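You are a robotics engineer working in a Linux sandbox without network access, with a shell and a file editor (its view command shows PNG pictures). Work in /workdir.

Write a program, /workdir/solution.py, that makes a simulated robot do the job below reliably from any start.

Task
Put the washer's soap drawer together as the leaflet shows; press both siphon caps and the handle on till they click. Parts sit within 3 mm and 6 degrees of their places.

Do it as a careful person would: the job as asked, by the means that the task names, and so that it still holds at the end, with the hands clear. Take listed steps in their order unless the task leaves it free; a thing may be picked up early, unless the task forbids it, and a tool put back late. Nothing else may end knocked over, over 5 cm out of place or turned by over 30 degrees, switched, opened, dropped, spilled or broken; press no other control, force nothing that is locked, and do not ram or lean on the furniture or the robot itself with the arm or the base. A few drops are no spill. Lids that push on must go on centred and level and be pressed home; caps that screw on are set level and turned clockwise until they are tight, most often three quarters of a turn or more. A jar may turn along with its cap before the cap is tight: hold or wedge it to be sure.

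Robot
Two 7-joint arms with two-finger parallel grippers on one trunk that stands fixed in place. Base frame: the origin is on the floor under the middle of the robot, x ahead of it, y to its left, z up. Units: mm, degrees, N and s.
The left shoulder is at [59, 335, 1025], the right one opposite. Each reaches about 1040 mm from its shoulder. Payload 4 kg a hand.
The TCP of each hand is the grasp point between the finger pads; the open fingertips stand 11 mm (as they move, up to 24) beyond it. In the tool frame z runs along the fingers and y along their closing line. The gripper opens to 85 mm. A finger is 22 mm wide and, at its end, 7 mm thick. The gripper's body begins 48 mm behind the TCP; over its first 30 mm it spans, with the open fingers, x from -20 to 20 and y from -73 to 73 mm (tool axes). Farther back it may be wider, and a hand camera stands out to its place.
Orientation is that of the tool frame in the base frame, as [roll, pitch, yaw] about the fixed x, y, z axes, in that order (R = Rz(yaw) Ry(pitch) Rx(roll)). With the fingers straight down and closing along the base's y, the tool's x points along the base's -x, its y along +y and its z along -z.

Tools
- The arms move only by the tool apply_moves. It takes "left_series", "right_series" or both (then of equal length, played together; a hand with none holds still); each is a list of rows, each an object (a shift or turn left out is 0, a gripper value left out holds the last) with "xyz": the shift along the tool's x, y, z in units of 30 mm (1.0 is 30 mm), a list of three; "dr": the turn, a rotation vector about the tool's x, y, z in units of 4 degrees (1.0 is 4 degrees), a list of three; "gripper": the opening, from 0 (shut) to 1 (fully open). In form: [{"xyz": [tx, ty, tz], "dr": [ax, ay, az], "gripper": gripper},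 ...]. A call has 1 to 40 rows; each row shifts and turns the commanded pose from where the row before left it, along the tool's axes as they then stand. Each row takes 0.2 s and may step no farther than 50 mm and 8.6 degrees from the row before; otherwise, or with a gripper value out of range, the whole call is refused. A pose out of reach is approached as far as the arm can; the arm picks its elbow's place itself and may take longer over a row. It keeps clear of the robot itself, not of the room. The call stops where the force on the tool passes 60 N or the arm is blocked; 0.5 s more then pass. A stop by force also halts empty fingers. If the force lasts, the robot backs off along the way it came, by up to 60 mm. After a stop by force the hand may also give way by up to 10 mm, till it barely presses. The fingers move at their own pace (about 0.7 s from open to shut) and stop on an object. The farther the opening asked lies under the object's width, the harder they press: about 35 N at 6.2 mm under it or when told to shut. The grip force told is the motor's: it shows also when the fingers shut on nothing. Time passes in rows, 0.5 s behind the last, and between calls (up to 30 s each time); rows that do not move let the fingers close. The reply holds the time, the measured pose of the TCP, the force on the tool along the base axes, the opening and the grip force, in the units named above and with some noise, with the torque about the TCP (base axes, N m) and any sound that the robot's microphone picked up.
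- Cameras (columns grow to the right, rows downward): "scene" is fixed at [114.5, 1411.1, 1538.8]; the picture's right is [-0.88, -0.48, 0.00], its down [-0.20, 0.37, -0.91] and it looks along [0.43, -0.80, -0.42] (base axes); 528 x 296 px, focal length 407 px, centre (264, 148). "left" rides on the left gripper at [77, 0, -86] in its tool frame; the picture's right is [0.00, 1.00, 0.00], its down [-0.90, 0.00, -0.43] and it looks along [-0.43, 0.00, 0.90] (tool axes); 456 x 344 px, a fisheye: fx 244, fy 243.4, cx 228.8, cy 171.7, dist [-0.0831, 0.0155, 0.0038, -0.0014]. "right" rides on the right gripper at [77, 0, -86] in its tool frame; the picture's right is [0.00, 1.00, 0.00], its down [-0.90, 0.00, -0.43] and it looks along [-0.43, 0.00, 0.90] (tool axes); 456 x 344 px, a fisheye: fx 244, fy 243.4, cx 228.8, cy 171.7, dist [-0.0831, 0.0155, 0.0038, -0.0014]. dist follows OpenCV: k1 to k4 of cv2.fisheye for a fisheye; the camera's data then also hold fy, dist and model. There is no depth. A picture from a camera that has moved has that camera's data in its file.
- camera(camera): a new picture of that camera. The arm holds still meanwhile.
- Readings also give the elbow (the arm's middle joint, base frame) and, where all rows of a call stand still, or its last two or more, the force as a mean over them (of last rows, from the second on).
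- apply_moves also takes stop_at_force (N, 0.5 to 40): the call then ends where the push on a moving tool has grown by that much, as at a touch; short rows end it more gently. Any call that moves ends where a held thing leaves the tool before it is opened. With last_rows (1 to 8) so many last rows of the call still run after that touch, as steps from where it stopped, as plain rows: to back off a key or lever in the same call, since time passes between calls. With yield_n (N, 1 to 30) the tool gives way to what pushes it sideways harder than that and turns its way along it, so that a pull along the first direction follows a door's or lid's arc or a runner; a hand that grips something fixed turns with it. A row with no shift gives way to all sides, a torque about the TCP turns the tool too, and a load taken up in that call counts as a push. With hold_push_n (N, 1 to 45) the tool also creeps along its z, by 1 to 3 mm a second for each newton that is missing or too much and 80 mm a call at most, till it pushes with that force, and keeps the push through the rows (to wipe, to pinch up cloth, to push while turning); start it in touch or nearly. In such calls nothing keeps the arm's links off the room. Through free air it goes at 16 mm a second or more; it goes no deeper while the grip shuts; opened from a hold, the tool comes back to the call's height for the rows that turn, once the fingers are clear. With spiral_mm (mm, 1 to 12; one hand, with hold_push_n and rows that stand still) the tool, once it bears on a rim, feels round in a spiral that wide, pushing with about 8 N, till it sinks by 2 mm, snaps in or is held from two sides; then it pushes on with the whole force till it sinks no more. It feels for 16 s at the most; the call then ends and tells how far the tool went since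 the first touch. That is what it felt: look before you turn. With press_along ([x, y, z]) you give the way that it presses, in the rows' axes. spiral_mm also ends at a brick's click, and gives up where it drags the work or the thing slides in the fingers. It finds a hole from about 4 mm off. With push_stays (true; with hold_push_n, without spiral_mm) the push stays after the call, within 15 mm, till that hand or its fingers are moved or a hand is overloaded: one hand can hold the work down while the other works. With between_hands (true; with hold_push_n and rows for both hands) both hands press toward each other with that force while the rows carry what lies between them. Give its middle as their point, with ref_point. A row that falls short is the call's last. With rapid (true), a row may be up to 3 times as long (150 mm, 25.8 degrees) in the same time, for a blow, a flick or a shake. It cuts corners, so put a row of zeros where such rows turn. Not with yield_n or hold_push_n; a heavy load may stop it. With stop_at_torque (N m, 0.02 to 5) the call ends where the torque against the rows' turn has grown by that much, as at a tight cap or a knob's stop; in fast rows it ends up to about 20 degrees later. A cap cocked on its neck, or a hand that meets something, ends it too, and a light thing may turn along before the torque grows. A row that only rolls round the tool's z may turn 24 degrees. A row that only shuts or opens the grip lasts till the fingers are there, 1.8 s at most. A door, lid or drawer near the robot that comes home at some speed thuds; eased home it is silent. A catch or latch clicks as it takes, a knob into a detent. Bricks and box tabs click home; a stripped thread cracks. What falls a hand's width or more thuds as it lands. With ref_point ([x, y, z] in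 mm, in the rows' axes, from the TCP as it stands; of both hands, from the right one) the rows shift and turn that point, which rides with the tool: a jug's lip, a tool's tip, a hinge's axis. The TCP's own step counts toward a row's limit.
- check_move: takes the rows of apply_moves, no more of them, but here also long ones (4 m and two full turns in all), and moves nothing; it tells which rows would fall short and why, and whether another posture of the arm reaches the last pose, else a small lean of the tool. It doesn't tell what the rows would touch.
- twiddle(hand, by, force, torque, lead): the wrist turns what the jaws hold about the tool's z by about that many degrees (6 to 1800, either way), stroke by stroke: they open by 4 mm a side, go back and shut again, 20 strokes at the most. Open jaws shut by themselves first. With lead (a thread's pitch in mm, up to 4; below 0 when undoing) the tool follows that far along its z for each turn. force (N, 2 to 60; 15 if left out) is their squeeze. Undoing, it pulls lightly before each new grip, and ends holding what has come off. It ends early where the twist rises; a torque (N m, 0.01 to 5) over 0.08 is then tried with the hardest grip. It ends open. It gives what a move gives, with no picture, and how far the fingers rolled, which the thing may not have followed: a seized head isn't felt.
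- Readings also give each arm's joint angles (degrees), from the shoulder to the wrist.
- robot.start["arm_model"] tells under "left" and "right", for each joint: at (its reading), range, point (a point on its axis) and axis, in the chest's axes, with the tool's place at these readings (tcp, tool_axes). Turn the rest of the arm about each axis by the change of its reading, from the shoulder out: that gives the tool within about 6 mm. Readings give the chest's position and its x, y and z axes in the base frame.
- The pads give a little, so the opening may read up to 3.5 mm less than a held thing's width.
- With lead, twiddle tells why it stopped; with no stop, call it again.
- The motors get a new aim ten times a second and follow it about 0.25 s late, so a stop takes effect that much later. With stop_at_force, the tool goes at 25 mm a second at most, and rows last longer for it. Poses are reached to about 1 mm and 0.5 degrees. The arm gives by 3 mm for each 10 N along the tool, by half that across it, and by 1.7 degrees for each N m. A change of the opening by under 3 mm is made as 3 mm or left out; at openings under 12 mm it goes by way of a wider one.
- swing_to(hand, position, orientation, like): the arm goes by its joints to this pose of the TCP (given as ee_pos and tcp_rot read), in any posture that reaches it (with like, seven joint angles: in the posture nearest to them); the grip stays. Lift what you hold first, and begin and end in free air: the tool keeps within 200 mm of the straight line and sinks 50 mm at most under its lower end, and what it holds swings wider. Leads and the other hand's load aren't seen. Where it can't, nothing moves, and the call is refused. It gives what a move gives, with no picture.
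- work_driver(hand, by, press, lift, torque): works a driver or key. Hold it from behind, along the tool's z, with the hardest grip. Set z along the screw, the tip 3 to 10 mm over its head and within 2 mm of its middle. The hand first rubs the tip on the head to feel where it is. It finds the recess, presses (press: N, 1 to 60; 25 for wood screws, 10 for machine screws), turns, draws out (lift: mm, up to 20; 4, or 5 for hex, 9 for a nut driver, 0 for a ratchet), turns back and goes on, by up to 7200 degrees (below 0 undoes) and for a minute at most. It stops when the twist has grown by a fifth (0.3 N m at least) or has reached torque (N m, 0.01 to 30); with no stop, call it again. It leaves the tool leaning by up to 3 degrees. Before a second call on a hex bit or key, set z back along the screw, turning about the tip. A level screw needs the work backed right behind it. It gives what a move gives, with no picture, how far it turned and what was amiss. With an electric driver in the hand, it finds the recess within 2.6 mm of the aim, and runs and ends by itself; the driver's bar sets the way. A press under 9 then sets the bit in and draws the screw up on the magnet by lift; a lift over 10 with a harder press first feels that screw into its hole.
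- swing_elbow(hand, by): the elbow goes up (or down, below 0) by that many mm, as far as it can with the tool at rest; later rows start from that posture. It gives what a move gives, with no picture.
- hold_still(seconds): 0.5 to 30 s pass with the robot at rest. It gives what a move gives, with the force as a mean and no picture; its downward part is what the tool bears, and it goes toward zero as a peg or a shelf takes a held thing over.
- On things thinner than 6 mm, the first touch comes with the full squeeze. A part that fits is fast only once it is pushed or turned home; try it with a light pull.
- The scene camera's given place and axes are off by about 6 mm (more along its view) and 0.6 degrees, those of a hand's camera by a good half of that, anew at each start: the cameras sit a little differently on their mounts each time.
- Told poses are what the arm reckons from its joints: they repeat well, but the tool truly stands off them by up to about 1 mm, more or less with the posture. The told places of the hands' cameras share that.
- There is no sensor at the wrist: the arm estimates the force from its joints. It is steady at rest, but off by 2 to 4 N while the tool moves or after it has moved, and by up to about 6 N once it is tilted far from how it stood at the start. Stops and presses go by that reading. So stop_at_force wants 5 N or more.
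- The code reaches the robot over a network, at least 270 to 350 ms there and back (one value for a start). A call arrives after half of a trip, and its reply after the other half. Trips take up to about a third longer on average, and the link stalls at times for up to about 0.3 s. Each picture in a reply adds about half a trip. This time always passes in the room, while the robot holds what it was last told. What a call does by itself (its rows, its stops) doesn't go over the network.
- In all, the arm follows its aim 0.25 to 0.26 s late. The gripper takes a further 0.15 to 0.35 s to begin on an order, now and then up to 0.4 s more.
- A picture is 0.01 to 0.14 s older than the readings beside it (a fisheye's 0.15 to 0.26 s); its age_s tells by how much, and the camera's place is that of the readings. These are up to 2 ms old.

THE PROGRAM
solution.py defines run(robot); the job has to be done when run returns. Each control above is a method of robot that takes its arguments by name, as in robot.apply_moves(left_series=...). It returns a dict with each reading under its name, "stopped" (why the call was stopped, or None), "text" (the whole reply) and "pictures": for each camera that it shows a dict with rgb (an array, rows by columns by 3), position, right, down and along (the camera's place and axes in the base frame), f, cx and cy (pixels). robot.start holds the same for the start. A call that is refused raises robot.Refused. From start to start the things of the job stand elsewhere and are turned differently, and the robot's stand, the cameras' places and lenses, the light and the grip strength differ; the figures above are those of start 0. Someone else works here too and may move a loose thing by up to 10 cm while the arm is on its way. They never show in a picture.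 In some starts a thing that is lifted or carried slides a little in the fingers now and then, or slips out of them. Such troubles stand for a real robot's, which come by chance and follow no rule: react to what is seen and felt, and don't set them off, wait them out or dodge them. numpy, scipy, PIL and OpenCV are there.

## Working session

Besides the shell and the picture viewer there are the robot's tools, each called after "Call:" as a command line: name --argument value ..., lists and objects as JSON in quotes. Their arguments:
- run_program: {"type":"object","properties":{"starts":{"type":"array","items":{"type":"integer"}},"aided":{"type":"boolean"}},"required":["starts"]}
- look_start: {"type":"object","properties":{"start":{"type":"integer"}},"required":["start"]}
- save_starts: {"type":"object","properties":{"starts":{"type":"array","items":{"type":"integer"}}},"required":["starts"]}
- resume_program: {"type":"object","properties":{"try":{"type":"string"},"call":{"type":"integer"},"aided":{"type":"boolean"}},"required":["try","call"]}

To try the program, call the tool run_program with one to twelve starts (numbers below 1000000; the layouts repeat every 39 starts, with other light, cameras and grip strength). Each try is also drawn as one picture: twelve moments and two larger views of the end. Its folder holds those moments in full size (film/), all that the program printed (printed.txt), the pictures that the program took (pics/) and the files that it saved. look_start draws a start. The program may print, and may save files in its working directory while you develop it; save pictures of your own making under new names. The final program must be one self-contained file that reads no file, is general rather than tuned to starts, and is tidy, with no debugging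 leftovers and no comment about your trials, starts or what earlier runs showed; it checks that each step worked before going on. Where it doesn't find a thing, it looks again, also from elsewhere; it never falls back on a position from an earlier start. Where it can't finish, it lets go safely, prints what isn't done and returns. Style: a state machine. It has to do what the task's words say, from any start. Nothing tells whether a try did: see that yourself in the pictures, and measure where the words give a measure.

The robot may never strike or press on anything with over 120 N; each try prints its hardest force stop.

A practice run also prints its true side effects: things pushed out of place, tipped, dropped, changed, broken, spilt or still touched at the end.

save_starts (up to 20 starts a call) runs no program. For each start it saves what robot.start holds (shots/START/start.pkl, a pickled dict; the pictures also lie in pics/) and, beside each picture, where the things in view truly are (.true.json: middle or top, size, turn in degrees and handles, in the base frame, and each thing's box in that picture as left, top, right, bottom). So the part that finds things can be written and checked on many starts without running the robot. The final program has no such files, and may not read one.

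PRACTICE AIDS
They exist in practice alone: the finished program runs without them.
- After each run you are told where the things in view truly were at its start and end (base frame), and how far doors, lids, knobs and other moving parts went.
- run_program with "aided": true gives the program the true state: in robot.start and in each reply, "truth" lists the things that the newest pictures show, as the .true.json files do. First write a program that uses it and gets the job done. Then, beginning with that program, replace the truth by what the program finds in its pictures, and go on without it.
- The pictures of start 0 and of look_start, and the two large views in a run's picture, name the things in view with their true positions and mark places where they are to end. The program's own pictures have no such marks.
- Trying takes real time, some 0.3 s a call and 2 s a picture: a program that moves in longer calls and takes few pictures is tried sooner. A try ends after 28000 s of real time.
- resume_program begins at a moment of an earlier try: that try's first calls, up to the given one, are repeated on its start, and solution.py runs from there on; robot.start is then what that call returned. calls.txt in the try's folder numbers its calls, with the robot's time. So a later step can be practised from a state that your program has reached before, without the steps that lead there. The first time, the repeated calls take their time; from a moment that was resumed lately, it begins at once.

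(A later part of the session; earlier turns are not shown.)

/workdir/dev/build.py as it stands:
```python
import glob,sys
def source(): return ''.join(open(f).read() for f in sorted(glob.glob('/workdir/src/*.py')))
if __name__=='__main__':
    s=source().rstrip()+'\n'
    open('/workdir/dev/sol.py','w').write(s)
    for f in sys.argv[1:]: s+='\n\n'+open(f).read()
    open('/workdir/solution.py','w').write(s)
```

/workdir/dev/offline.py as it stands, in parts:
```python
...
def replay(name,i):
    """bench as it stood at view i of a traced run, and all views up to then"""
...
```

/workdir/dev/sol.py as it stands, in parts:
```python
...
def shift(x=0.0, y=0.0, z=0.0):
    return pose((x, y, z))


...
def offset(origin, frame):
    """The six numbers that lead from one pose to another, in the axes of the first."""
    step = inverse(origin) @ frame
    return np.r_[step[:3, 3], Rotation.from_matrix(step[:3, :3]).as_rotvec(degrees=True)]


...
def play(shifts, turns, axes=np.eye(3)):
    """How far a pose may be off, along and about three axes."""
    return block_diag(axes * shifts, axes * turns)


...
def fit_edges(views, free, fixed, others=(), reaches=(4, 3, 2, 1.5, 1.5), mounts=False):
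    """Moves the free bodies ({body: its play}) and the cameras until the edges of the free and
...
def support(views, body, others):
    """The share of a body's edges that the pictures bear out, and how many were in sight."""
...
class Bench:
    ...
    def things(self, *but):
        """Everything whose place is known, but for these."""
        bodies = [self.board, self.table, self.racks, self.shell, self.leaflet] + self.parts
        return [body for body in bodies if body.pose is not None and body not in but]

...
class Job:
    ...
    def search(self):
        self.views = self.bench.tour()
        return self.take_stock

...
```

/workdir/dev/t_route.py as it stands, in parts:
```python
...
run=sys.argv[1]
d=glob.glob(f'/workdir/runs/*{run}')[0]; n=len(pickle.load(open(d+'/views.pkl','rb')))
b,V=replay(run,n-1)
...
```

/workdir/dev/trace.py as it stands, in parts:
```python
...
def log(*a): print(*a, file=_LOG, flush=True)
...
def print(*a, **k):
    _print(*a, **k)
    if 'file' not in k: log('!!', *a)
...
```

View /workdir/tmp/a.png

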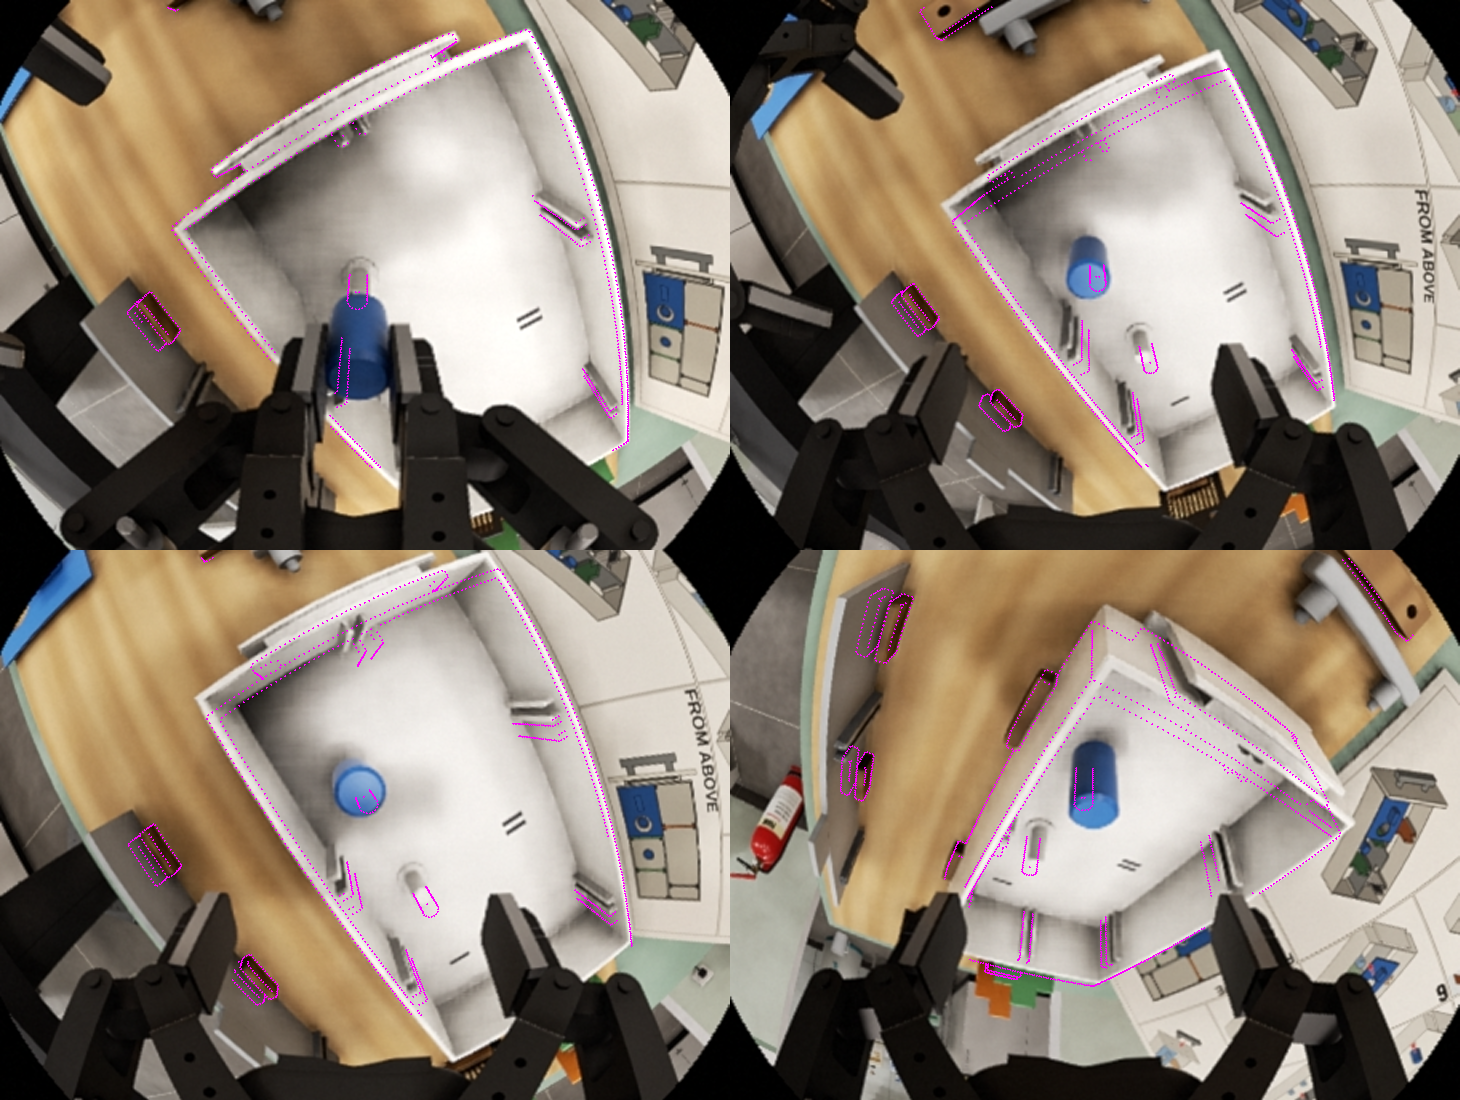

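```bash
cd /workdir/dev; ./lg 036_start18 "== aim .sieve" 170 | head -56; echo; ./lg 036_start18 "== find_b" 150 | grep "gauge" | head -20
```

```text
== aim [sieve] t=1067 cpu=171 views=77 call=423
  gauge sieve 0.79 moved [3.3, -0.8, 0.3, -0.5, -2.6, 0.3] to place [0.6, -0.4, 71.6, -0.6, 5.3, -0.3] shell [-0.2, -0.9, -2, 0, -0, 0.6] [1.3, -0.2, 1.9] [77, 78]
== fit [sieve] t=1077 cpu=173 views=79 call=429
   call r 3  F [1, -0, -0] open 4.0 35.2 [-2.7, -0.1, 63.7, 0.1, 8, -0.1] 
   call r 23 s12 F [0, -0, -0] open 4.0 35.2 [3, 0.2, 55.4, -0.2, -0.1, -0] stopped in row 20 (right hand): FORCE
   short right [11.8, 0.2] goal [521, -56, 873] [-0.22, 0, -0.98] model [616, 76, 31] q [34, 47, 14, 67, -15, 79, -18] elbow [321, -162, 1309]
== back_out [sieve] t=1085 cpu=173 views=79 call=431
!! back_out: the sieve does not go in
== aim [sieve] t=1087 cpu=173 views=79 call=432
  gauge sieve 0.78 moved [-0.6, 0, -0.6, -0, 0.1, 0] to place [-2.8, -0.1, 68.7, 0, 8.1, -0.5] shell [-0.5, -0.8, -0.5, 0, -0, 0.7] [1, -0.8, 1.4] [79, 80]
== fit [sieve] t=1103 cpu=174 views=81 call=441
   call r 3  F [0, 1, -1] open 4.0 35.2 [-1.5, -0.2, 62.2, 0, 8, 0] 
   call r 3  F [0, 0, -1] open 4.0 34.4 [-2.4, -0.3, 63.2, 0, 8, 0] 
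   call r 23 s12 F [1, -0, -0] open 4.0 35.0 [1.5, 0.6, 54.7, 0.2, 0.8, 0.1] stopped in row 19 (right hand): FORCE
   short right [10.9, 0.8] goal [522, -57, 873] [-0.22, 0, -0.98] model [616, 76, 30] q [33, 48, 13, 66, -15, 80, -18] elbow [325, -164, 1306]
== back_out [sieve] t=1112 cpu=174 views=81 call=444
!! back_out: the sieve does not go in
== aim [sieve] t=1114 cpu=174 views=81 call=445
  gauge sieve 0.76 moved [-0.6, 0, -0.8, 0.2, 0.6, -0.5] to place [-1.8, 1.5, 68, 0.2, 7.7, -0.4] shell [-0.2, -1.8, -0.2, 0, -0, 0] [0.5, -0.1, 0.5] [81, 82]
== fit [sieve] t=1128 cpu=176 views=83 call=453
   call r 3  F [0, 1, -2] open 4.0 34.8 [-0.9, -1, 62.6, -0.3, 7.2, -0] 
   call r 3  F [1, 0, -2] open 4.0 35.2 [-3, 0.6, 63.5, 0.1, 8.2, 0.1] 
   call r 23 s12 F [1, 0, -0] open 4.0 34.6 [1.9, 1.1, 54, 0.3, 0.6, 0.1] stopped in row 20 (right hand): FORCE
   short right [10.3, 0.6] goal [522, -58, 874] [-0.21, -0, -0.98] model [614, 75, 30] q [33, 47, 12, 67, -14, 79, -17] elbow [322, -165, 1310]
== back_out [sieve] t=1137 cpu=176 views=83 call=456
!! back_out: the sieve does not go in
== aim [sieve] t=1139 cpu=176 views=83 call=457
  gauge sieve 0.85 moved [-0.1, 0.1, 1.2, -0.1, 0.1, -0.1] to place [-2.1, 0.8, 69.5, -0.3, 7.6, -0.4] shell [0.8, -1.4, 0.1, 0, -0, -0.1] [0.8, -0, 1.1] [83, 84]
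== fit [sieve] t=1155 cpu=177 views=85 call=466
   call r 3  F [1, 1, -1] open 4.0 34.6 [-2, -0.7, 63, -0.3, 7.6, -0.4] 
   call r 3  F [1, 0, -1] open 4.0 34.8 [-2, -0.2, 63.2, 0.1, 7.6, 0.2] 
   call r 23 s12 F [1, 0, -1] open 4.0 34.9 [1.2, 0.9, 54, 0.2, 2.7, 0.3] stopped in row 18 (right hand): FORCE
   short right [10.9, 2.7] goal [522, -60, 873] [-0.2, -0, -0.98] model [612, 75, 30] q [32, 49, 12, 64, -14, 82, -17] elbow [333, -167, 1300]
== back_out [sieve] t=1164 cpu=177 views=85 call=469
!! back_out: the sieve does not go in
== aim [sieve] t=1166 cpu=177 views=85 call=470
  gauge sieve 0.76 moved [-1.6, -0.4, -1, 0, 0.7, 0.1] to place [-4.8, 0.2, 68.8, 0.3, 8.8, 0.2] shell [0.5, -0.4, -0.2, 0, -0, 0] [-0.8, -0.4, 0.1] [85, 86]
== fit [sieve] t=1180 cpu=179 views=87 call=478
   call r 3  F [1, 1, -0] open 4.0 34.9 [-3.1, 0.4, 63.4, 0.3, 8.3, 0.2] 
   call r 3  F [1, 0, -1] open 4.0 35.4 [-1.3, -0.5, 63.3, -0.1, 7.7, -0.3] 
   call r 23 s12 F [-0, 0, -1] open 4.0 34.9 [3.2, 0.2, 54.6, -0.1, 0.2, -0.2] stopped in row 19 (right hand): FORCE
   short right [11.1, 0.3] goal [523, -60, 874] [-0.19, -0, -0.98] model [610, 74, 30] q [33, 46, 12, 68, -13, 77, -18] elbow [320, -168, 1313]
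== back_out [sieve] t=1189 cpu=179 views=87 call=481
!! back_out: the sieve does not go in
== lay_aside [sieve] t=1191 cpu=179 views=87 call=482
   call r 9 s7 F [-0, -0, 0] open 4.0 34.8  stopped in row 9 (right hand): FORCE
== find [sieve] t=1214 cpu=179 views=87 call=493
  spot sieve True [-98.8, -149.6, 34.1] [-0, -0.01, -1] [0.78] [-0.2, 0.9, 0] [87]
  plan left final w 4 tilts [10, 10] slack [35, 30] room [8, 8] to [92, -110, 2]
== reach [sieve] t=1219 cpu=181 views=88 call=496
   short left [4.5, 0.6] goal [332, -101, 867] [-0.17, 0, -0.98] model [564, 64, 122] q [30, 48, -42, 81, 23, 67, 105] elbow [332, 178, 1308]
  reach [0.82] [-0.4, -0.7, -0.1, -0, 0.2, -0.5] [-0.5, 0.1, -0.1]
== aim [sieve] t=1249 cpu=182 views=89 call=507
  gauge sieve 0.79 moved [0.6, 1, -0.2, 0.5, 0.1, 0.6] to place [-1.8, 0.7, 70.5, 0.6, 7.9, 0.6] shell [-0.4, 0.1, -0.9, -0.1, 0, 0.1] [-0.5, -0.7, 0.1] [89, 90]
== fit [sieve] t=1266 cpu=183 views=91 call=515
   call l 3  F [0, 1, 2] open 4.0 34.8 [-2.5, -0.1, 63.9, 0.1, 7.8, 0] 

  gauge siphon cap 0.88 moved [0, 0.5, 0, -0.2, -0.3, 0] to place [0, 1.2, 36.4, 0.1, -0.4, 0.1] shell [-0.2, 0.1, -0.5, -0, 0, 0] [-0.4, 0.5, -0.1] [
  gauge siphon cap 0.81 moved [-0.1, 0.4, 0.3, 0, -0.1, -5.8] to place [-0.1, 0.4, 0.1, -0, -0.2, -5.8] shell [-0, 0, 0.1, 0, 0, 0] [-0.5, -0.3, 0.1] 
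  gauge siphon cap 0.89 moved [-0.6, 0.1, -0.5, -0.5, 0.9, -0] to place [-0.1, 0.4, 36.5, -0.4, 0.9, -0.2] shell [0.2, 0.2, -0.1, 0, -0, -0] [0.2, 0, 
  gauge siphon cap 0.85 moved [-0.3, -0.1, 0.7, -0.6, 0.3, -5.8] to place [-0.3, -0.1, 0.7, -0.6, 0.3, -5.8] shell [-0, -0, -0, 0, 0, -0] [-0.3, -0, 0
  gauge long divider 0.84 moved [0.3, -0.3, -0.2, 0.1, -0.3, -0.1] to place [2.6, -0.4, 69.5, -0.2, -2.7, 0.1] shell [0.5, 0.5, 0.5, -0.1, 0, 0.1] [0.
  gauge long divider 0.8 moved [-0.2, -0.4, 0.4, -0.1, -0, 0] to place [-0.2, -0.4, 0.5, -0.1, -0.1, 0.1] shell [0.1, -0, -0.1, -0, -0.1, -0] [0.1, -0
  gauge short divider 0.85 moved [0.9, 0.2, 0.2, 0.4, 0.1, -0.2] to place [2.2, 0, 70.2, 0.6, -7.8, -0.4] shell [0.4, -0.2, -0.2, -0.1, -0, 0] [0.6, 0
  gauge short divider 0.84 moved [0.7, -1.3, 0.4, -0.9, -0.8, -0.2] to place [0.7, -1.2, 0.4, -0.9, -0.8, -0.2] shell [-0, -0.1, 0, -0, -0, 0] [1, 0.5
  gauge short divider 0.86 moved [0.7, 0.3, -9.7, 0.4, -0.3, -0.2] to place [4.7, 0.6, 59.5, 0.5, -8.2, -0.2] shell [-0.2, -0.4, 0.3, 0.1, -0, 0] [0.6
  gauge short divider 0.82 moved [-2.4, -1.1, -1.6, -0.8, 2.7, 0.9] to place [-2.4, -1.1, -1.7, -0.8, 2.7, 0.9] shell [0, 0, 0.1, -0, -0, 0] [-0.9, -0
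  gauge sieve 0.79 moved [3.3, -0.8, 0.3, -0.5, -2.6, 0.3] to place [0.6, -0.4, 71.6, -0.6, 5.3, -0.3] shell [-0.2, -0.9, -2, 0, -0, 0.6] [1.3, -0.2, 
  gauge sieve 0.78 moved [-0.6, 0, -0.6, -0, 0.1, 0] to place [-2.8, -0.1, 68.7, 0, 8.1, -0.5] shell [-0.5, -0.8, -0.5, 0, -0, 0.7] [1, -0.8, 1.4] [79
  gauge sieve 0.76 moved [-0.6, 0, -0.8, 0.2, 0.6, -0.5] to place [-1.8, 1.5, 68, 0.2, 7.7, -0.4] shell [-0.2, -1.8, -0.2, 0, -0, 0] [0.5, -0.1, 0.5] 
  gauge sieve 0.85 moved [-0.1, 0.1, 1.2, -0.1, 0.1, -0.1] to place [-2.1, 0.8, 69.5, -0.3, 7.6, -0.4] shell [0.8, -1.4, 0.1, 0, -0, -0.1] [0.8, -0, 1
  gauge sieve 0.76 moved [-1.6, -0.4, -1, 0, 0.7, 0.1] to place [-4.8, 0.2, 68.8, 0.3, 8.8, 0.2] shell [0.5, -0.4, -0.2, 0, -0, 0] [-0.8, -0.4, 0.1] [
  gauge sieve 0.79 moved [0.6, 1, -0.2, 0.5, 0.1, 0.6] to place [-1.8, 0.7, 70.5, 0.6, 7.9, 0.6] shell [-0.4, 0.1, -0.9, -0.1, 0, 0.1] [-0.5, -0.7, 0.
  gauge sieve 0.73 moved [-1.4, 0.1, -0.2, -0.1, 0.1, -0.4] to place [-4.1, 0.8, 69.8, -0.1, 7.9, -0.1] shell [0.9, -0.8, -0.3, 0, -0, -0.1] [-1.1, -1
  gauge sieve 0.76 moved [-0.3, 0.5, -0.4, 0.1, -0.1, 0] to place [-1.8, 1.1, 67.5, 0.1, 7.8, -0.3] shell [0.1, -0.8, 1.5, -0.1, -0, 0.2] [-2.3, -0.4,
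  gauge sieve 0.84 moved [-0.6, 0.3, 0.9, 0.9, -0.2, -0.2] to place [-0.8, 0.3, 0.7, 0.9, -0.2, -0.1] shell [0.3, 0.1, 0.1, -0, 0, -0.1] [0, -0.6, -0.
  gauge gel flap 0.95 moved [0.9, -0.3, 0.3, -0.3, 0.2, -0.4] to place [-1.9, -1.2, 68.1, -0.2, 8.1, -0.6] shell [0.7, 0.7, 1.2, 0, 0, 0] [0.6, -0.4, 
```

```bash
cd /workdir/dev; export OMP_NUM_THREADS=1 OPENBLAS_NUM_THREADS=1; cat > t_shell.py <<'E'
from offline import *
import re
run=sys.argv[1]
L=open(glob.glob(f'/workdir/runs/*{run}')[0]+'/log.txt').read().split('\n')
s0=None
for l in L:
    if l.startswith('  gauge'):
        idx=eval(l[l.rindex('['):])
        b,V=replay(run,idx[-1]); vs=[V[i] for i in idx]
        if s0 is None: s0=b.shell.pose
        was=b.shell.pose; res=[]
        sup=support(vs,b.shell,b.things(b.shell))[0]
        for dx,dy in ((0,0),(0,-6),(0,6)):
            b.shell.pose=was@shift(dx,dy)
            fit_edges(vs,{b.shell:play((3,3,0.3),(0.05,0.05,1))},[],b.things(b.shell),reaches=(6,5,4,3,2,1.5))
            res.append((support(vs,b.shell,b.things(b.shell))[0],b.shell.pose))
        m,p=max(res,key=lambda r:r[0])
        print(l[8:22],idx,'was',offset(s0,was)[[0,1,5]].round(1),round(sup,2),'now',offset(s0,p)[[0,1,5]].round(1),round(m,2),flush=True)
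E
timeout 560 python3 t_shell.py 036_start18 | head -16;  sed -n '/== aim .short divider/,/== aim .sieve/p' ../runs/036_start18/log.txt | grep -v "^== \(choose\|size\|done\)" | tail -32 | cut -c1-170
```

```text
siphon cap 0.8 [18, 19] was [0. 0. 0.] 0.72 now [-0.2  0.2  0. ] 0.79
siphon cap 0.8 [20, 21] was [-0.2  0.1  0. ] 0.67 now [-0.  -0.9  0.2] 0.79
siphon cap 0.8 [53, 54] was [-0.1 -0.8  0.2] 0.71 now [ 0.2 -0.6  0.2] 0.8
siphon cap 0.8 [55, 56] was [ 0.1 -0.6  0.2] 0.7 now [ 0.  -0.2  0.2] 0.77
long divider 0 [59, 60] was [ 0.  -0.2  0.2] 0.64 now [0.6 0.4 0.3] 0.75
long divider 0 [61, 62] was [0.5 0.3 0.3] 0.56 now [-0.1 -0.2  0.2] 0.73
short divider  [65, 66] was [-0.  -0.2  0.2] 0.67 now [ 0.4 -0.4  0.1] 0.82
short divider  [67, 68] was [ 0.4 -0.4  0.2] 0.6 now [0.1 0.1 0.3] 0.8
short divider  [71, 72] was [0.1 0.  0.3] 0.6 now [-0.1 -0.4  0.4] 0.75
short divider  [73, 74] was [-0.1 -0.4  0.3] 0.69 now [-0.1 -0.4  0.3] 0.78
sieve 0.79 mov [77, 78] was [-0.1 -0.4  0.3] 0.31 now [ 2.3 -7.8  1.5] 0.61
sieve 0.78 mov [79, 80] was [-0.3 -1.2  0.9] 0.33 now [ 1.3 -8.2  0.7] 0.49
sieve 0.76 mov [81, 82] was [-0.8 -2.   1.6] 0.47 now [ -0.6 -10.    1.6] 0.57
sieve 0.85 mov [83, 84] was [-0.9 -3.9  1.6] 0.35 now [ 1.1 -8.2  1.7] 0.57
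sieve 0.76 mov [85, 86] was [-0.1 -5.3  1.5] 0.35 now [ 0.5 -9.3  1.6] 0.59
sieve 0.79 mov [89, 90] was [ 0.3 -5.6  1.6] 0.44 now [ 0.4 -8.5  1.5] 0.61
== release [short divider] t=948 cpu=159 views=67 call=372
== check [short divider] t=956 cpu=159 views=67 call=376
  gauge short divider 0.84 moved [0.7, -1.3, 0.4, -0.9, -0.8, -0.2] to place [0.7, -1.2, 0.4, -0.9, -0.8, -0.2] shell [-0.0, -0.1, 0.0, -0.0, -0.0, 0.0] [1.0, 0.5, -0.1] 
== find [short divider] t=956 cpu=160 views=69 call=378
  spot short divider True [-14.8, -288.8, 35.5] [-0.0, 0.02, -1.0] [0.99] [-0.4, 0.6, 1.4] [69]
  plan right final w 4 tilts [10.0, 10.0] slack [28.0, 41.0] room [8.0, 8.0] to [21.0, -70.0, 4.0]
== reach [short divider] t=969 cpu=162 views=70 call=383
  reach [0.85] [0.1, -0.2, -0.3, 0.4, -0.1, 0.0] [-0.4, 0.1, 1.1]
== take [short divider] t=977 cpu=163 views=71 call=387
   call r 7 {'stop_at_force': 10} F [0.0, 0.0, -1.0] open 14.4 0.0  
   call r 3  F [0.0, 0.0, -1.0] open 4.0 34.4  
   call r 7 {'stop_at_force': 20} F [0.0, 0.0, -2.0] open 4.0 35.2  
== aim [short divider] t=988 cpu=163 views=71 call=392
  gauge short divider 0.86 moved [0.7, 0.3, -9.7, 0.4, -0.3, -0.2] to place [4.7, 0.6, 59.5, 0.5, -8.2, -0.2] shell [-0.2, -0.4, 0.3, 0.1, -0.0, 0.0] [0.6, 0.2, 0.2] [71,
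== fit [short divider] t=1005 cpu=166 views=73 call=399
   call r 3  F [-0.0, 0.0, -1.0] open 4.0 35.4 [2.2, -0.8, 63.0, -0.1, -7.8, -0.2] 
   call r 24 {'stop_at_force': 12} F [0.0, 1.0, -0.0] open 4.0 34.6 [0.2, -0.5, 43.9, 0.1, -0.1, 0.2] 
   call r 17 {'stop_at_force': 14} F [0.0, 1.0, -0.0] open 4.0 34.7 [0.4, -0.1, 0.7, 0.2, -0.2, 0.2] 
== release [short divider] t=1019 cpu=166 views=73 call=402
== check [short divider] t=1027 cpu=166 views=73 call=406
  gauge short divider 0.82 moved [-2.4, -1.1, -1.6, -0.8, 2.7, 0.9] to place [-2.4, -1.1, -1.7, -0.8, 2.7, 0.9] shell [0.0, 0.0, 0.1, -0.0, -0.0, 0.0] [-0.9, -0.8, -1.5] 
== find [sieve] t=1027 cpu=167 views=75 call=408
  spot sieve True [-14.5, -211.4, 34.9] [0.0, -0.05, -1.0] [0.63] [0.0, -0.1, 0.8] [75]
  plan right final w 4 tilts [11.0, 10.0] slack [29.0, 44.0] room [8.0, 8.0] to [89.0, -105.0, 5.0]
== reach [sieve] t=1047 cpu=170 views=76 call=414
  reach [0.69] [0.2, -0.3, 0.1, -0.6, -0.0, 1.4] [0.2, -0.0, 1.0]
== take [sieve] t=1056 cpu=171 views=77 call=418
   call r 7 {'stop_at_force': 10} F [0.0, -0.0, 0.0] open 13.6 0.3  
   call r 3  F [0.0, 3.0, 0.0] open 4.0 35.3  
   call r 7 {'stop_at_force': 20} F [2.0, 7.0, -17.0] open 4.4 35.7  
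   short right [6.3, 1.1] goal [417.0, -165.0, 853.0] [-0.18, 0.03, -0.98] model [462.0, 53.0, 24.0] q [30.0, 32.0, 14.0, 105.0, -16.0, 53.0, -6.0] elbow [258.0, -220.0, 
== aim [sieve] t=1067 cpu=171 views=77 call=423Traceback (most recent call last):
  File "/workdir/dev/t_shell.py", line 18, in <module>
    print(l[8:22],idx,'was',offset(s0,was)[[0,1,5]].round(1),round(sup,2),'now',offset(s0,p)[[0,1,5]].round(1),round(m,2),flush=True)
    ~~~~~^^^^^^^^^^^^^^^^^^^^^^^^^^^^^^^^^^^^^^^^^^^^^^^^^^^^^^^^^^^^^^^^^^^^^^^^^^^^^^^^^^^^^^^^^^^^^^^^^^^^^^^^^^^^^^^^^^^^^^^^^^^^
BrokenPipeError: [Errno 32] Broken pipe
Exception ignored on flushing sys.stdout:
BrokenPipeError: [Errno 32] Broken pipe
```

```bash
cd /workdir/runs; for d in 02[2-9]* 03*; do grep -B2 "spiral_mm" $d/log.txt | grep -v "^   short\|^--" | sed "s/head pan, tilt: \[[^]]*\]\( | \)\?//; s/{'hold_push.*}/SPIRAL/; s/\.0\([],]\)/\1/g; s/   call//; s/the force on the tool changed by as much as was asked.*/FORCE/; s/{.stop_at_force.: \([0-9]*\)}/s\1/; s/^/$d/" | grep "SPIRAL\|s12" | cut -c1-175; done; echo; for d in 022* 036*; do grep -h "stop_at_force.: 20" $d/log.txt; done | python3 -c "
import sys,re,numpy as np
F=np.array([eval(re.search(r'F (\[.*?\])',l).group(1)) for l in sys.stdin]); print(len(F)); print(F[np.argsort(-np.linalg.norm(F,axis=1))[:14]].tolist())"
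```

```text
022_start0 l 12 s12 F [-1, 1, 11] open 21.6 34.5 [0.9, -0.4, 22.4, -0, -0.1, 0.3] 
022_start0 l 3 SPIRAL F [-0, 1, 1] open 21.6 34.6 [0.3, -0.2, 0.8, -1.3, -2.1, -0.2] stopped in row 3 (left hand): it sank and bears again, or is held from two sides; the comm
022_start1 l 3 SPIRAL F [-2, 3, -2] open 14.0 33.0 [0.6, -7.7, -0.6, 0, -0.5, -3.2] stopped in row 3 (left hand): it sank and bears again, or is held from two sides; the comma
022_start17 l 3 SPIRAL F [-1, 0, -1] open 13.9 25.1 [2.4, -3.4, -0.5, 0.1, 0.2, -0.4] stopped in row 3 (left hand): it sank and bears again, or is held from two sides; the com
022_start28 l 3 SPIRAL F [0, 0, -1] open 14.4 29.0 [0.4, 1, 1.7, 1.3, -0.7, 0.7] stopped in row 3 (left hand): it sank and bears again, or is held from two sides; the commande
022_start7 l 12 s12 F [-1, 0, 11] open 21.6 27.6 [0.5, -0.8, 23.3, -0.2, -0.1, 0.1] 
022_start7 l 3 SPIRAL F [2, 1, 3] open 21.6 27.6 [-0, -0.2, 2.4, -1.4, -2, 0.1] stopped in row 3 (left hand): it sank and bears again, or is held from two sides; the commanded
022_start7 l 3 SPIRAL F [1, 3, -0] open 14.0 28.2 [1.1, -2.7, -0, -0.1, 0.2, 0.2] stopped in row 3 (left hand): it sank and bears again, or is held from two sides; the command
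036_start11 r 12 s12 F [-0, -0, -1] open 22.1 33.2 [0.1, 0.2, 23.2, 0, 0.1, 0.3] stopped in row 11 (right hand): FORCE
036_start11 r 3 SPIRAL F [-1, 1, 1] open 22.1 32.7 [0.2, -0.1, 2.5, -0.3, 0.4, 0.4] stopped in row 3 (right hand): it sank and bears again, or is held from two sides; the comm
036_start14 r 12 s12 F [-3, -2, 13] open 21.6 43.7 [0, 0.4, 21.7, -0, -0, 0.1] 
036_start14 r 3 SPIRAL F [-1, -0, 3] open 21.6 44.0 [1, 0.8, 0.6, 1.2, -2.1, 0.1] stopped in row 3 (right hand): it sank and bears again, or is held from two sides; the comman
036_start16 r 12 s12 F [-2, -2, 9] open 21.6 43.2 [0.9, 1.1, 21.6, -0.2, -0.3, 0.2] 
036_start16 r 3 SPIRAL F [0, -3, -1] open 21.6 42.6 [0.5, 0.3, -0.6, 1.6, -1.9, 0.2] stopped in row 3 (right hand): it sank and bears again, or is held from two sides; the com
036_start6 l 12 s12 F [-1, 1, 0] open 22.0 42.4 [0, 0.3, 21.4, 0.1, 0.1, -0.2] stopped in row 11 (left hand): FORCE
036_start6 l 3 SPIRAL F [1, 3, 12] open 22.0 42.5 [-1.2, -0.2, 0.7, 0.2, -0.6, -1.2] the left tool went since the first touch: [-2, -0.7, -0.2]
036_start9 r 12 s12 F [-2, 0, 7] open 21.7 29.8 [0.1, 0.6, 21.6, 0.1, -0.1, -0.2] 
036_start9 r 3 SPIRAL F [-2, -2, 8] open 21.7 29.5 [-1.1, 9.7, 0.6, 1, -1.4, 0] the right tool went since the first touch: [-1.7, 9.3, -0.6]
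036_start9 r 12 s12 F [1, 0, 2] open 22.4 29.6 [-1.6, 0.4, 30.3, -0.7, 0.3, 0.5] stopped in row 7 (right hand): FORCE
036_start9 r 3 SPIRAL F [2, 0, -0] open 22.4 29.9 [-6.2, 0.1, 26.6, -1.3, 0.2, 3.6] stopped in row 3 (right hand): it sank and bears again, or is held from two sides; the comm
036_start9 r 12 s12 F [2, 0, 2] open 23.9 30.3 [-0.4, -0, 24, -0.8, -0.2, 0.6] stopped in row 12 (right hand): FORCE
036_start9 r 3 SPIRAL F [2, 1, 2] open 24.3 29.5 [-5.8, -0.3, 19.9, -2.8, -0.8, 3.5] stopped in row 3 (right hand): it sank and bears again, or is held from two sides; the com
036_start9 r 12 s12 F [-2, 0, 10] open 25.1 30.7 [0.2, 0.9, 20.5, -0.1, -0.8, 0] 
036_start9 r 3 SPIRAL F [1, 1, 0] open 22.8 29.7 [5.4, 3.3, 13.6, 2.8, -2, 4.1] stopped in row 3 (right hand): it sank and bears again, or is held from two sides; the commande

321
[[2.0, 7.0, -17.0], [-3.0, 1.0, -4.0], [3.0, 1.0, -4.0], [-4.0, -0.0, -3.0], [-0.0, -0.0, -5.0], [-2.0, -2.0, -4.0], [2.0, 2.0, -4.0], [-1.0, -2.0, -4.0], [0.0, -4.0, -2.0], [-0.0, -2.0, -4.0], [1.0, 1.0, -4.0], [1.0, -1.0, -4.0], [-3.0, -0.0, -3.0], [-2.0, 3.0, -2.0]]
```

```bash
cd /workdir/dev; ./lg 036_start15 "== aim .long" 170 | grep -v "^== \(fit\|back\|find\|reach\|check\)\|plan\|spot\|reach\|call . 3 " | head -42
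```

```text
== aim [long divider] t=455 cpu=86 views=34 call=183
  gauge long divider 0.71 moved [-0.4, 0.1, 0.9, 0.7, 0.1, -0.1] to place [1.6, 0.1, 70.7, 0.7, -2.1, -0.3] shell [0.9, 0.2, 0.1, 0, 0, -0] [0.5, 0, 1.6] [34, 35]
   call r 20 s12 F [-1, -1, 3] open 3.9 31.8 [0.5, -1.4, 45.8, 0.1, -0.5, -0.4] 
   call r 17 s14 F [-1, 0, 1] open 3.9 32.5 [-2.8, -2, 36.2, 0.2, -0.6, -0.7] stopped in row 8 (right hand): FORCE
   short right [36.7, 0.9] goal [683, -39, 831] [0.01, 0.17, -0.98] model [676, 68, 112] q [28, 59, 23, 46, -31, 76, -99] elbow [382, -165, 1239]
!! back_out: the long divider does not go in
== aim [long divider] t=484 cpu=93 views=36 call=193
  gauge long divider 0.71 moved [3.8, 0.3, -2.1, 0.1, -3.9, -0] to place [5.1, -0.2, 67, -0, -6.3, 0.2] shell [-0.3, 0.8, 0.5, 0, -0, 0.1] [-0, 0.6, -1.7] [36, 37]
   call r 20 s12 F [-1, -0, -3] open 3.9 31.9 [-0.4, -1.1, 43.8, -0.2, -0, 0.1] 
   call r 17 s14 F [-2, -0, -2] open 3.9 32.0 [0.4, -1, 0.4, 0, 0, -0.1] 
  gauge long divider 0.78 moved [0.5, 0.4, 0.2, 0.2, -0.3, 0.1] to place [0.4, 0.5, 0.2, 0.2, -0.3, 0] shell [0.1, 0.1, 0, 0.1, -0.1, 0] [-0.8, 0.5, -0.1] [38, 39]
== aim [short divider] t=557 cpu=104 views=42 call=224
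  gauge short divider 0.81 moved [0.3, -0.7, 0.4, -0.6, 0.4, 0.8] to place [1.3, -0.9, 68.7, -0.7, -8.1, 0.9] shell [-0.4, -0, 0.1, -0.1, 0, -0.1] [-0.4, -0.2, 0.1] [42, 
   call r 23 s12 F [-1, -1, -1] open 3.9 32.1 [0.3, 0.1, 42.9, -0.2, -0.3, -0.1] 
   call r 17 s14 F [-0, -3, 4] open 3.9 32.2 [0.4, 0.4, 0.6, -0.2, -0.1, -0.1] 
  gauge short divider 0.78 moved [1.8, -0.2, 0, -0.3, -1, -1] to place [2, -0.1, 0.1, -0.2, -1, -1] shell [-0.1, -0.1, -0, -0.1, 0, -0] [-0.6, -0.1, -0.5] [44, 45]
== aim [short divider] t=622 cpu=109 views=48 call=254
  gauge short divider 0.84 moved [1.2, 0.1, -0.1, 0, -0.2, 0.1] to place [3.7, -0.7, 69.8, 0.1, -8.4, -0.1] shell [0.4, -0.1, 0.1, -0, 0, 0.1] [0.2, 0.1, 0.1] [48, 49]
   call r 23 s12 F [0, -1, -1] open 3.9 32.2 [-0, 0.5, 43.4, -0.1, 0.2, -0.1] 
   call r 17 s14 F [-0, 1, 2] open 3.9 31.4 [-0.5, 0.7, 0.5, 0, 0.2, -0.1] 
  gauge short divider 0.83 moved [-0.5, 0.3, 0.7, 0.1, 0.3, -0.3] to place [-0.5, 0.3, 0.7, 0.2, 0.3, -0.3] shell [0, -0, -0.1, -0, 0, -0] [-0.2, 0, 0.2] [50, 51]
== aim [sieve] t=703 cpu=114 views=54 call=286
  gauge sieve 0.64 moved [1, -0.3, 8.2, -0.5, -0.5, 0.7] to place [0.1, -0.3, 77.8, -0.4, 7.3, 0.6] shell [-0.3, -0.3, -0.1, 0, 0.1, 0] [1.3, -0.5, 8.1] [54, 55]
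   call r 22 s12 F [0, -1, -1] open 3.9 32.1 [3.3, 1.5, 56.8, 0.3, -0.2, 0.4] stopped in row 21 (right hand): FORCE
   short right [13.2, 0.6] goal [712, -105, 866] [0.17, 0, -0.99] model [661, 64, 28] q [30, 55, 24, 53, -19, 66, -11] elbow [364, -165, 1264]
!! back_out: the sieve does not go in
== aim [sieve] t=724 cpu=115 views=56 call=296
  gauge sieve 0.72 moved [-4.9, -1.7, -8.3, -1.2, 4.9, 0.2] to place [-8.6, -2, 61.3, -1.2, 12.9, 0.2] shell [-0, 0, 0.2, 0, 0, 0.1] [0.1, -0.8, -0.9] [56, 57]
   call r 23 s12 F [-0, 0, -1] open 3.9 32.0 [-0.1, 0.8, 44, -0.1, -0.1, -0.1] 
   call r 17 s14 F [1, 0, -0] open 3.9 32.0 [1.2, 0.3, 41.8, -0.2, -0.3, -0.2] stopped in row 6 (right hand): FORCE
   short right [42.3, 0.4] goal [711, -105, 830] [0.25, 0.02, -0.97] model [626, 50, 32] q [32, 51, 24, 63, -18, 55, -11] elbow [345, -162, 1285]
!! back_out: the sieve does not go in
== aim [sieve] t=758 cpu=122 views=58 call=309
  gauge sieve 0.73 moved [-2.7, 1.2, 1.1, 0.9, 2.3, -0.3] to place [-5.6, 1.1, 70.6, 1.1, 10.1, -0.3] shell [0.2, 0.3, 0.3, 0, 0, -0.1] [-0.5, 0.2, -1] [58, 59]
   call r 23 s12 F [-1, -1, -2] open 3.9 31.8 [-0.2, 0.1, 43.9, 0, 0, -0.3] 
   call r 17 s14 F [0, -2, -1] open 3.9 32.0 [-0.6, 0.9, 0.2, -0.1, 0, -0.2] 
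  gauge sieve 0.66 moved [0.1, 0.4, 0.1, -0.8, -0.7, -0.3] to place [0.1, 0.5, 0.4, -0.7, -0.7, -0.4] shell [0, -0.1, -0.3, -0, 0, 0] [0.4, -0.1, -0.8] [60, 61]
== aim [gel flap] t=836 cpu=130 views=64 call=343
  gauge gel flap 0.83 moved [-0.4, -1.2, -1.4, -1.6, 0.8, -1] to place [-1, -2, 67.2, -1.4, 8.9, -1.1] shell [-0.5, 0.2, 1.1, -0, -0.1, 0.1] [-0.5, -0.7, -0.8] [64, 65]
   call r 23 s12 F [-2, 2, -1] open 3.9 32.1 [0.1, 1, 43.5, 0, -0.1, -0.1] 
   call r 17 s14 F [-2, 1, -0] open 3.9 32.5 [1.4, 1.4, 43.4, -0, -0.4, -0] stopped in row 6 (right hand): FORCE
   short right [43.9, 0.4] goal [708, 20, 832] [0.35, 0.03, -0.93] model [649, 49, 45] q [43, 56, 26, 56, -16, 52, -23] elbow [319, -96, 1260]
```

```bash
cd /workdir/src; cat 30_vision.py
```

```text
# ------------------------------------------------------------------ pictures

def play(shifts, turns, axes=np.eye(3)):
    """How far a pose may be off, along and about three axes."""
    return block_diag(axes * shifts, axes * turns)


STEADY_VIEW, LOOSE_MOUNT = play(0.35, 0.08), play((3, 3, 6), 0.4)
FAR_OFF = 1e4
Evidence = namedtuple("Evidence", "view likeness depth")


def sample(image, pixels, method=cv2.INTER_LINEAR):
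    """Values of an image at a two-dimensional array of pixels."""
    pixels = pixels.astype(np.float32)
    return cv2.remap(image, pixels[..., 0], pixels[..., 1], method)


def in_sight(eye, points, bodies, grown=-0.1):
    """Which of the points have none of the bodies between them and the eye."""
    rays, reach = unit(points - eye), np.linalg.norm(points - eye, axis=1)
    seen = np.ones(len(points), bool)
    for body in bodies:
        seen[seen] = body.entry(eye, rays[seen], grown) > reach[seen] - 0.5
    return seen


class View:
    """A hand camera's picture, the place it was taken from, and the hands that hide part of it."""

    def __init__(self, picture, arm, tool, hands, steady=STEADY_VIEW):
        self.picture, self.rgb = picture, np.asarray(picture["rgb"], np.float32)
        self.focal = np.array([picture["f"], picture.get("fy", picture["f"])])
        self.centre = np.array([picture["cx"], picture["cy"]])
        self.lens = np.r_[np.asarray(picture["dist"], float)[::-1], 1.0]
        self.arm, self.told, self.hands = arm, tool @ EYE, hands
        self.drift, self.steady, self.casts = np.zeros(6), steady, {}

    @property
    def pose(self):
        return self.told @ nudge(self.arm.mount + self.drift)

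    @property
    def eye(self):
        return self.pose[:3, 3]

    def project(self, points):
        local = carry(inverse(self.pose), points)
        across = np.hypot(local[..., 0], local[..., 1]) + 1e-9
        theta = np.minimum(np.arctan2(across, local[..., 2]), 1.5)
        scale = theta * np.polyval(self.lens, theta ** 2) / across
        return self.centre + self.focal * local[..., :2] * scale[..., None]

    def rays(self, pixels):
        flat = (pixels - self.centre) / self.focal
        radius = np.linalg.norm(flat, axis=-1, keepdims=True) + 1e-9
        theta = radius
        for _ in range(8):
            theta = radius / np.polyval(self.lens, theta ** 2)
        return np.concatenate([flat / radius * np.sin(theta), np.cos(theta)], axis=-1) @ self.pose[:3, :3].T

    def framed(self, pixels, border=4):
        size = np.array(self.rgb.shape[1::-1])
        return (((pixels > border) & (pixels < size - 1 - border)).all(-1)
                & (np.linalg.norm((pixels - self.centre) / self.focal, axis=-1) < 0.95))

    def sees(self, points, bodies):
        """Which of the points lie in the picture with nothing in front of them."""
        seen = self.framed(self.project(points))
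        seen[seen] = in_sight(self.eye, points[seen], self.hands, 1.5)
        seen[seen] = in_sight(self.eye, points[seen], bodies)
        return seen

    @cached_property
    def grid(self):
        """Every second pixel of every second row."""
        rows, columns = self.rgb.shape[:2]
        return np.stack(np.meshgrid(np.arange(0.5, columns, 2), np.arange(0.5, rows, 2)), axis=-1)

    def depth(self, bodies, grown):
        """For each pixel, how far off the nearest of these bodies is."""
        nearest = np.full(self.grid.shape[:2], FAR_OFF, np.float32)
        for body in bodies:
            key = body.shape, body.pose.tobytes(), grown
            if key not in self.casts:
                self.casts[key] = body.entry(self.eye, self.rays(self.grid).reshape(-1, 3), grown).astype(np.float32)
            nearest = np.minimum(nearest, self.casts[key].reshape(nearest.shape))
        return nearest.repeat(2, 0).repeat(2, 1)

    def covered(self, bodies, grown):
        return self.depth(bodies, grown) < FAR_OFF

    @property
    def blind(self):
        return self.covered(self.hands, 1.0) | ~self.framed(self.grid, 0).repeat(2, 0).repeat(2, 1)

    def likeness(self, colour):
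        """For each pixel, from -1 to 1, whether it has this colour."""
        rgb = cv2.GaussianBlur(self.rgb, (0, 0), 0.6) / self.arm.white
        light = rgb.mean(2)
        red, green, blue = np.moveaxis(rgb / (3 * light[..., None] + 0.06), 2, 0)
        greenish, reddish = green - (red + blue) / 2, red - blue
        margins = {
            "wood": ((reddish - 0.1) / 0.04, (light - 0.2) / 0.05),
            "blue": ((-reddish - 0.13) / 0.08,),
            "green": ((greenish - 0.1) / 0.03, (green - red - 0.04) / 0.03),
            "orange": ((red - green + 0.16 * light - 0.21) / 0.02, (reddish - 0.18) / 0.04, (light - 0.17) / 0.04),
            "black": ((0.25 - light) / 0.07,),
            "grey": ((0.1 - np.abs(reddish)) / 0.04, (0.02 - greenish) / 0.012, (light - 0.16) / 0.05),
        }[colour]
        return np.clip(np.min(margins, axis=0), -1, 1).astype(np.float32)

    def evidence(self, colour, table, known):
        """The likeness over the table, left open where a known body could pass for a thing of that colour."""
        result = cv2.morphologyEx(self.likeness(colour), cv2.MORPH_CLOSE, np.ones((3, 3)), iterations=2)
        alike = self.covered([body for body in known if body.colour in (colour, "any")], 2.0)
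        result[self.blind | (result > 0) & (alike | ~self.covered([table], 14.0))] = 0
        return Evidence(self, result, self.depth(known, 0.5))

    def edges(self, body, bodies):
        """The edge points of a body that this picture can show, and their normals in it."""
        points, ways, outline = body.shape.edges(carry(inverse(body.pose), self.eye))
        world = carry(body.pose, points)
        seen = self.sees(world, bodies) & (np.linalg.norm(world - self.eye, axis=1) < 520)
        pixels = self.project(world)
        along = self.project(carry(body.pose, points + 0.5 * ways)) - pixels
        if (seen & outline).any():
            seen &= outline | (cKDTree(pixels[seen & outline]).query(pixels)[0] > 3.5)
        seen &= np.linalg.norm(along, axis=1) > 0.1
        return points[seen], unit(along[seen])[:, ::-1] * (-1, 1)

    def nearest_edges(self, pixels, normals, reach):
        """Along each normal: how far off the likeliest edge lies, and how strong it is."""
        steps = np.arange(-reach - 1, reach + 1.01, 0.25)
        line = pixels[:, None] + normals[:, None] * steps[:, None]
        beside = (normals[:, ::-1] * (-1, 1))[:, None]
        profile = sum(sample(self.rgb, line + side * beside, cv2.INTER_CUBIC) for side in (-1, 0, 1)) / 3
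        slope = np.linalg.norm(profile[:, 4:] - profile[:, :-4], axis=2) / np.sqrt(3)
        before, middle, after, steps = slope[:, :-2], slope[:, 1:-1], slope[:, 2:], steps[3:-3]
        merit = np.where((middle >= before) & (middle > after), middle * np.exp(-(steps / reach) ** 2), 0)
        best = np.arange(len(pixels)), merit.argmax(1)
        curve = np.minimum(before[best] - 2 * middle[best] + after[best], -1e-6)
        distance = steps[best[1]] + np.clip(0.125 * (before[best] - after[best]) / curve, -0.25, 0.25)
        return distance, np.where(merit[best] > 0, middle[best], 0)


def view_of_pads(views):
    """The mean of one camera's pictures, in which only its open fingers stay sharp, in the tool's frame."""
    picture = dict(views[0].picture, rgb=np.mean([view.rgb for view in views], axis=0))
    return View(picture, views[0].arm, np.eye(4), [], STEADY_VIEW / 20)


def silhouette(view, colour):
    """A view in which the only edges are the borders of one colour."""
    twin = copy.copy(view)
    twin.rgb = np.repeat(cv2.GaussianBlur(view.likeness(colour), (0, 0), 1.0)[..., None] * 60, 3, axis=2)
    return twin


def fit_edges(views, free, fixed, others=(), reaches=(4, 3, 2, 1.5, 1.5), mounts=False):
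    """Moves the free bodies ({body: its play}) and the cameras until the edges of the free and
    the fixed bodies lie on those in the pictures."""
    arms = list({view.arm.name: view.arm for view in views}.values()) if mounts else []
    owners = list(free) + list(views) + arms
    column = {owner: slice(6 * i, 6 * i + 6) for i, owner in enumerate(owners)}
    plays = block_diag(*free.values(), *[view.steady for view in views], *[LOOSE_MOUNT] * len(arms))
    stiffness = np.linalg.inv(plays @ plays.T)
    state = np.concatenate([np.zeros(6)] * len(free) + [view.drift for view in views] + [arm.mount for arm in arms])
    starts = {body: (pose(body.middle), pose(-body.middle) @ body.pose) for body in free}
    bodies = list(free) + list(fixed)

    def leverage(frame, points, gradient):
        return np.hstack([gradient @ frame[:3, :3],
                          np.radians(np.cross(points - frame[:3, 3], gradient) @ frame[:3, :3])])

    for round_, reach in enumerate(reaches):
        if round_ % 2 == 0:
            edges = [(view, body, *view.edges(body, bodies + list(others))) for view in views for body in bodies]
        matches = []
        for view, body, points, normals in edges:
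            if len(points):
                pixels = view.project(carry(body.pose, points))
                distance, strength = view.nearest_edges(pixels, normals, reach)
                matches.append((view, body, points, normals, pixels + normals * distance[:, None],
                                np.clip((strength - 3) / 15, 0, 1)))
        for _ in range(3):
            normal, pull = stiffness.copy(), -stiffness @ state
            for view, body, points, normals, targets, trust in matches:
                world = carry(body.pose, points)
                pixels = view.project(world[None] + np.vstack([np.zeros(3), np.eye(3) * 0.1])[:, None])
                miss = ((targets - pixels[0]) * normals).sum(1)
                gradient = ((pixels[1:] - pixels[0]) * normals).sum(2).T / 0.1
                rows = np.zeros((len(points), len(state)))
                rows[:, column[view]] = -leverage(view.pose, world, gradient)
                if mounts:
                    rows[:, column[view.arm]] = rows[:, column[view]]
                if body in free:
                    rows[:, column[body]] = leverage(pose(body.middle), world, gradient)
                weight = 2 * trust / (1 + (miss / max(0.4, reach / 3)) ** 2) ** 2
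                normal += rows.T @ (rows * weight[:, None])
                pull += rows.T @ (weight * miss)
            state = state + np.linalg.solve(normal, pull)
            for body, (pivot, start) in starts.items():
                body.pose = pivot @ nudge(state[column[body]]) @ start
            for view in views:
                view.drift = state[column[view]]
            for arm in arms:
                arm.mount = state[column[arm]]


def support(views, body, others):
    """The share of a body's edges that the pictures bear out, and how many were in sight."""
    hits = []
    for view in views:
        points, normals = view.edges(body, [body] + list(others))
        if len(points):
            distance, strength = view.nearest_edges(view.project(carry(body.pose, points)), normals, 2)
            hits.extend((np.abs(distance) < 0.8) & (strength > 4))
    return (np.mean(hits) if hits else 0.0), len(hits)


def coverage(evidence, shape, poses):
    """For each pose of a shape: how much of it is seen in its colour, and how much in another (1 is all of it)."""
    points, normals = shape.skin
    every = max(1, len(points) // 300)
    picks = np.random.default_rng(0).permutation(len(points))[::every]
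    world = points[picks] @ poses[:, :3, :3].transpose(0, 2, 1) + poses[:, None, :3, 3]
    normals = normals[picks] @ poses[:, :3, :3].transpose(0, 2, 1)
    right, wrong, usual = 0.0, 0.0, 0.0
    for view, likeness, depth in evidence:
        toward, pixels = view.eye - world, view.project(world)
        distance = np.linalg.norm(toward, axis=2)
        area = np.maximum((toward * normals).sum(2), 0) / distance ** 3
        seen = area * sample(likeness, pixels) * (distance < sample(depth, pixels, cv2.INTER_NEAREST) + 3)
        right, wrong = right + np.maximum(seen, 0).sum(1), wrong - np.minimum(seen, 0).sum(1)
        usual = usual + area.sum(1).mean()
    return right / usual, wrong / usual


def climb(merit, start, spreads, middle, rounds=6, count=80, settle=lambda poses: poses):
    """Random search for the pose of most merit near a start, by shifts along the base's axes and turns about 'middle'."""
    random, best = np.random.default_rng(1), start
    for round_ in range(rounds):
        steps = random.normal(size=(count, 6)) * np.asarray(spreads, float) * 0.7 ** round_
        steps[0] = 0
        pivot = pose(carry(best, middle))
        poses = settle(pivot @ nudge(steps) @ inverse(pivot) @ best)
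        best = poses[merit(poses).argmax()]
    return best


def find_mount(view, pads):
    """Sets where a camera sits on its hand, by its picture of the finger pads."""
    tries = []
    for guess in itertools.product((-4, 0, 4), (-5, 0, 5), (-12, -6, 0, 6, 12)):
        view.arm.mount = np.r_[guess, 0.0, 0.0, 0.0]
        fit_edges([view], {}, [pads], reaches=(6, 4, 2), mounts=True)
        tries.append((support([view], pads, [])[0], view.arm.mount))
    view.arm.mount = max(tries, key=lambda found: found[0])[1]


def overhead(view, image, frame, xs, ys):
    """An image as it falls on the plane z = 0 of a frame; its rows run along x."""
    grid = np.stack(np.meshgrid(xs, ys, [0.0], indexing="ij"), axis=-1)[:, :, 0]
    return sample(image, view.project(carry(frame, grid)))


def find_board(views):
    """The board's rough pose: wood of its size, with the pale shell at its place on it."""
    cell = 8.0
    xs, ys = np.arange(0, 1100, cell), np.arange(-900, 900, cell)
    maps = [np.where(view.blind, 0, view.likeness("wood")).astype(np.float32) for view in views]
    across, along = np.meshgrid(np.arange(-36, 37) * cell, np.arange(-54, 55) * cell, indexing="ij")
    best = (-1.0, None)
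    for height in np.arange(650, 851, 10.0):
        plan = sum(overhead(view, wood, shift(z=height), xs, ys) for view, wood in zip(views, maps))
        for yaw in range(-24, 25, 3):
            x, y, _ = np.moveaxis(carry(turn(Z, -yaw), np.stack([across, along, 0 * along], -1)), -1, 0)
            beyond = np.maximum(np.abs(x) - BOARD.high[0], np.abs(y) - BOARD.high[1])
            pattern = np.where(beyond < -30, 0.2, np.where(beyond < 0, 1.0, np.where(beyond < 30, -1.0, 0.0)))
            pattern[(np.abs(x - SHELL_STANDS[0, 3]) < 60) & (np.abs(y - SHELL_STANDS[1, 3]) < 110)] = -0.5
            match = cv2.matchTemplate(plan, pattern.astype(np.float32), cv2.TM_CCORR) / np.abs(pattern).sum()
            row, column = np.unravel_index(match.argmax(), match.shape)
            if match.max() > best[0]:
                best = match.max(), shift(xs[row + 36], ys[column + 54], height) @ turn(Z, yaw)
    return best[1] if best[0] > 0.3 else None
```

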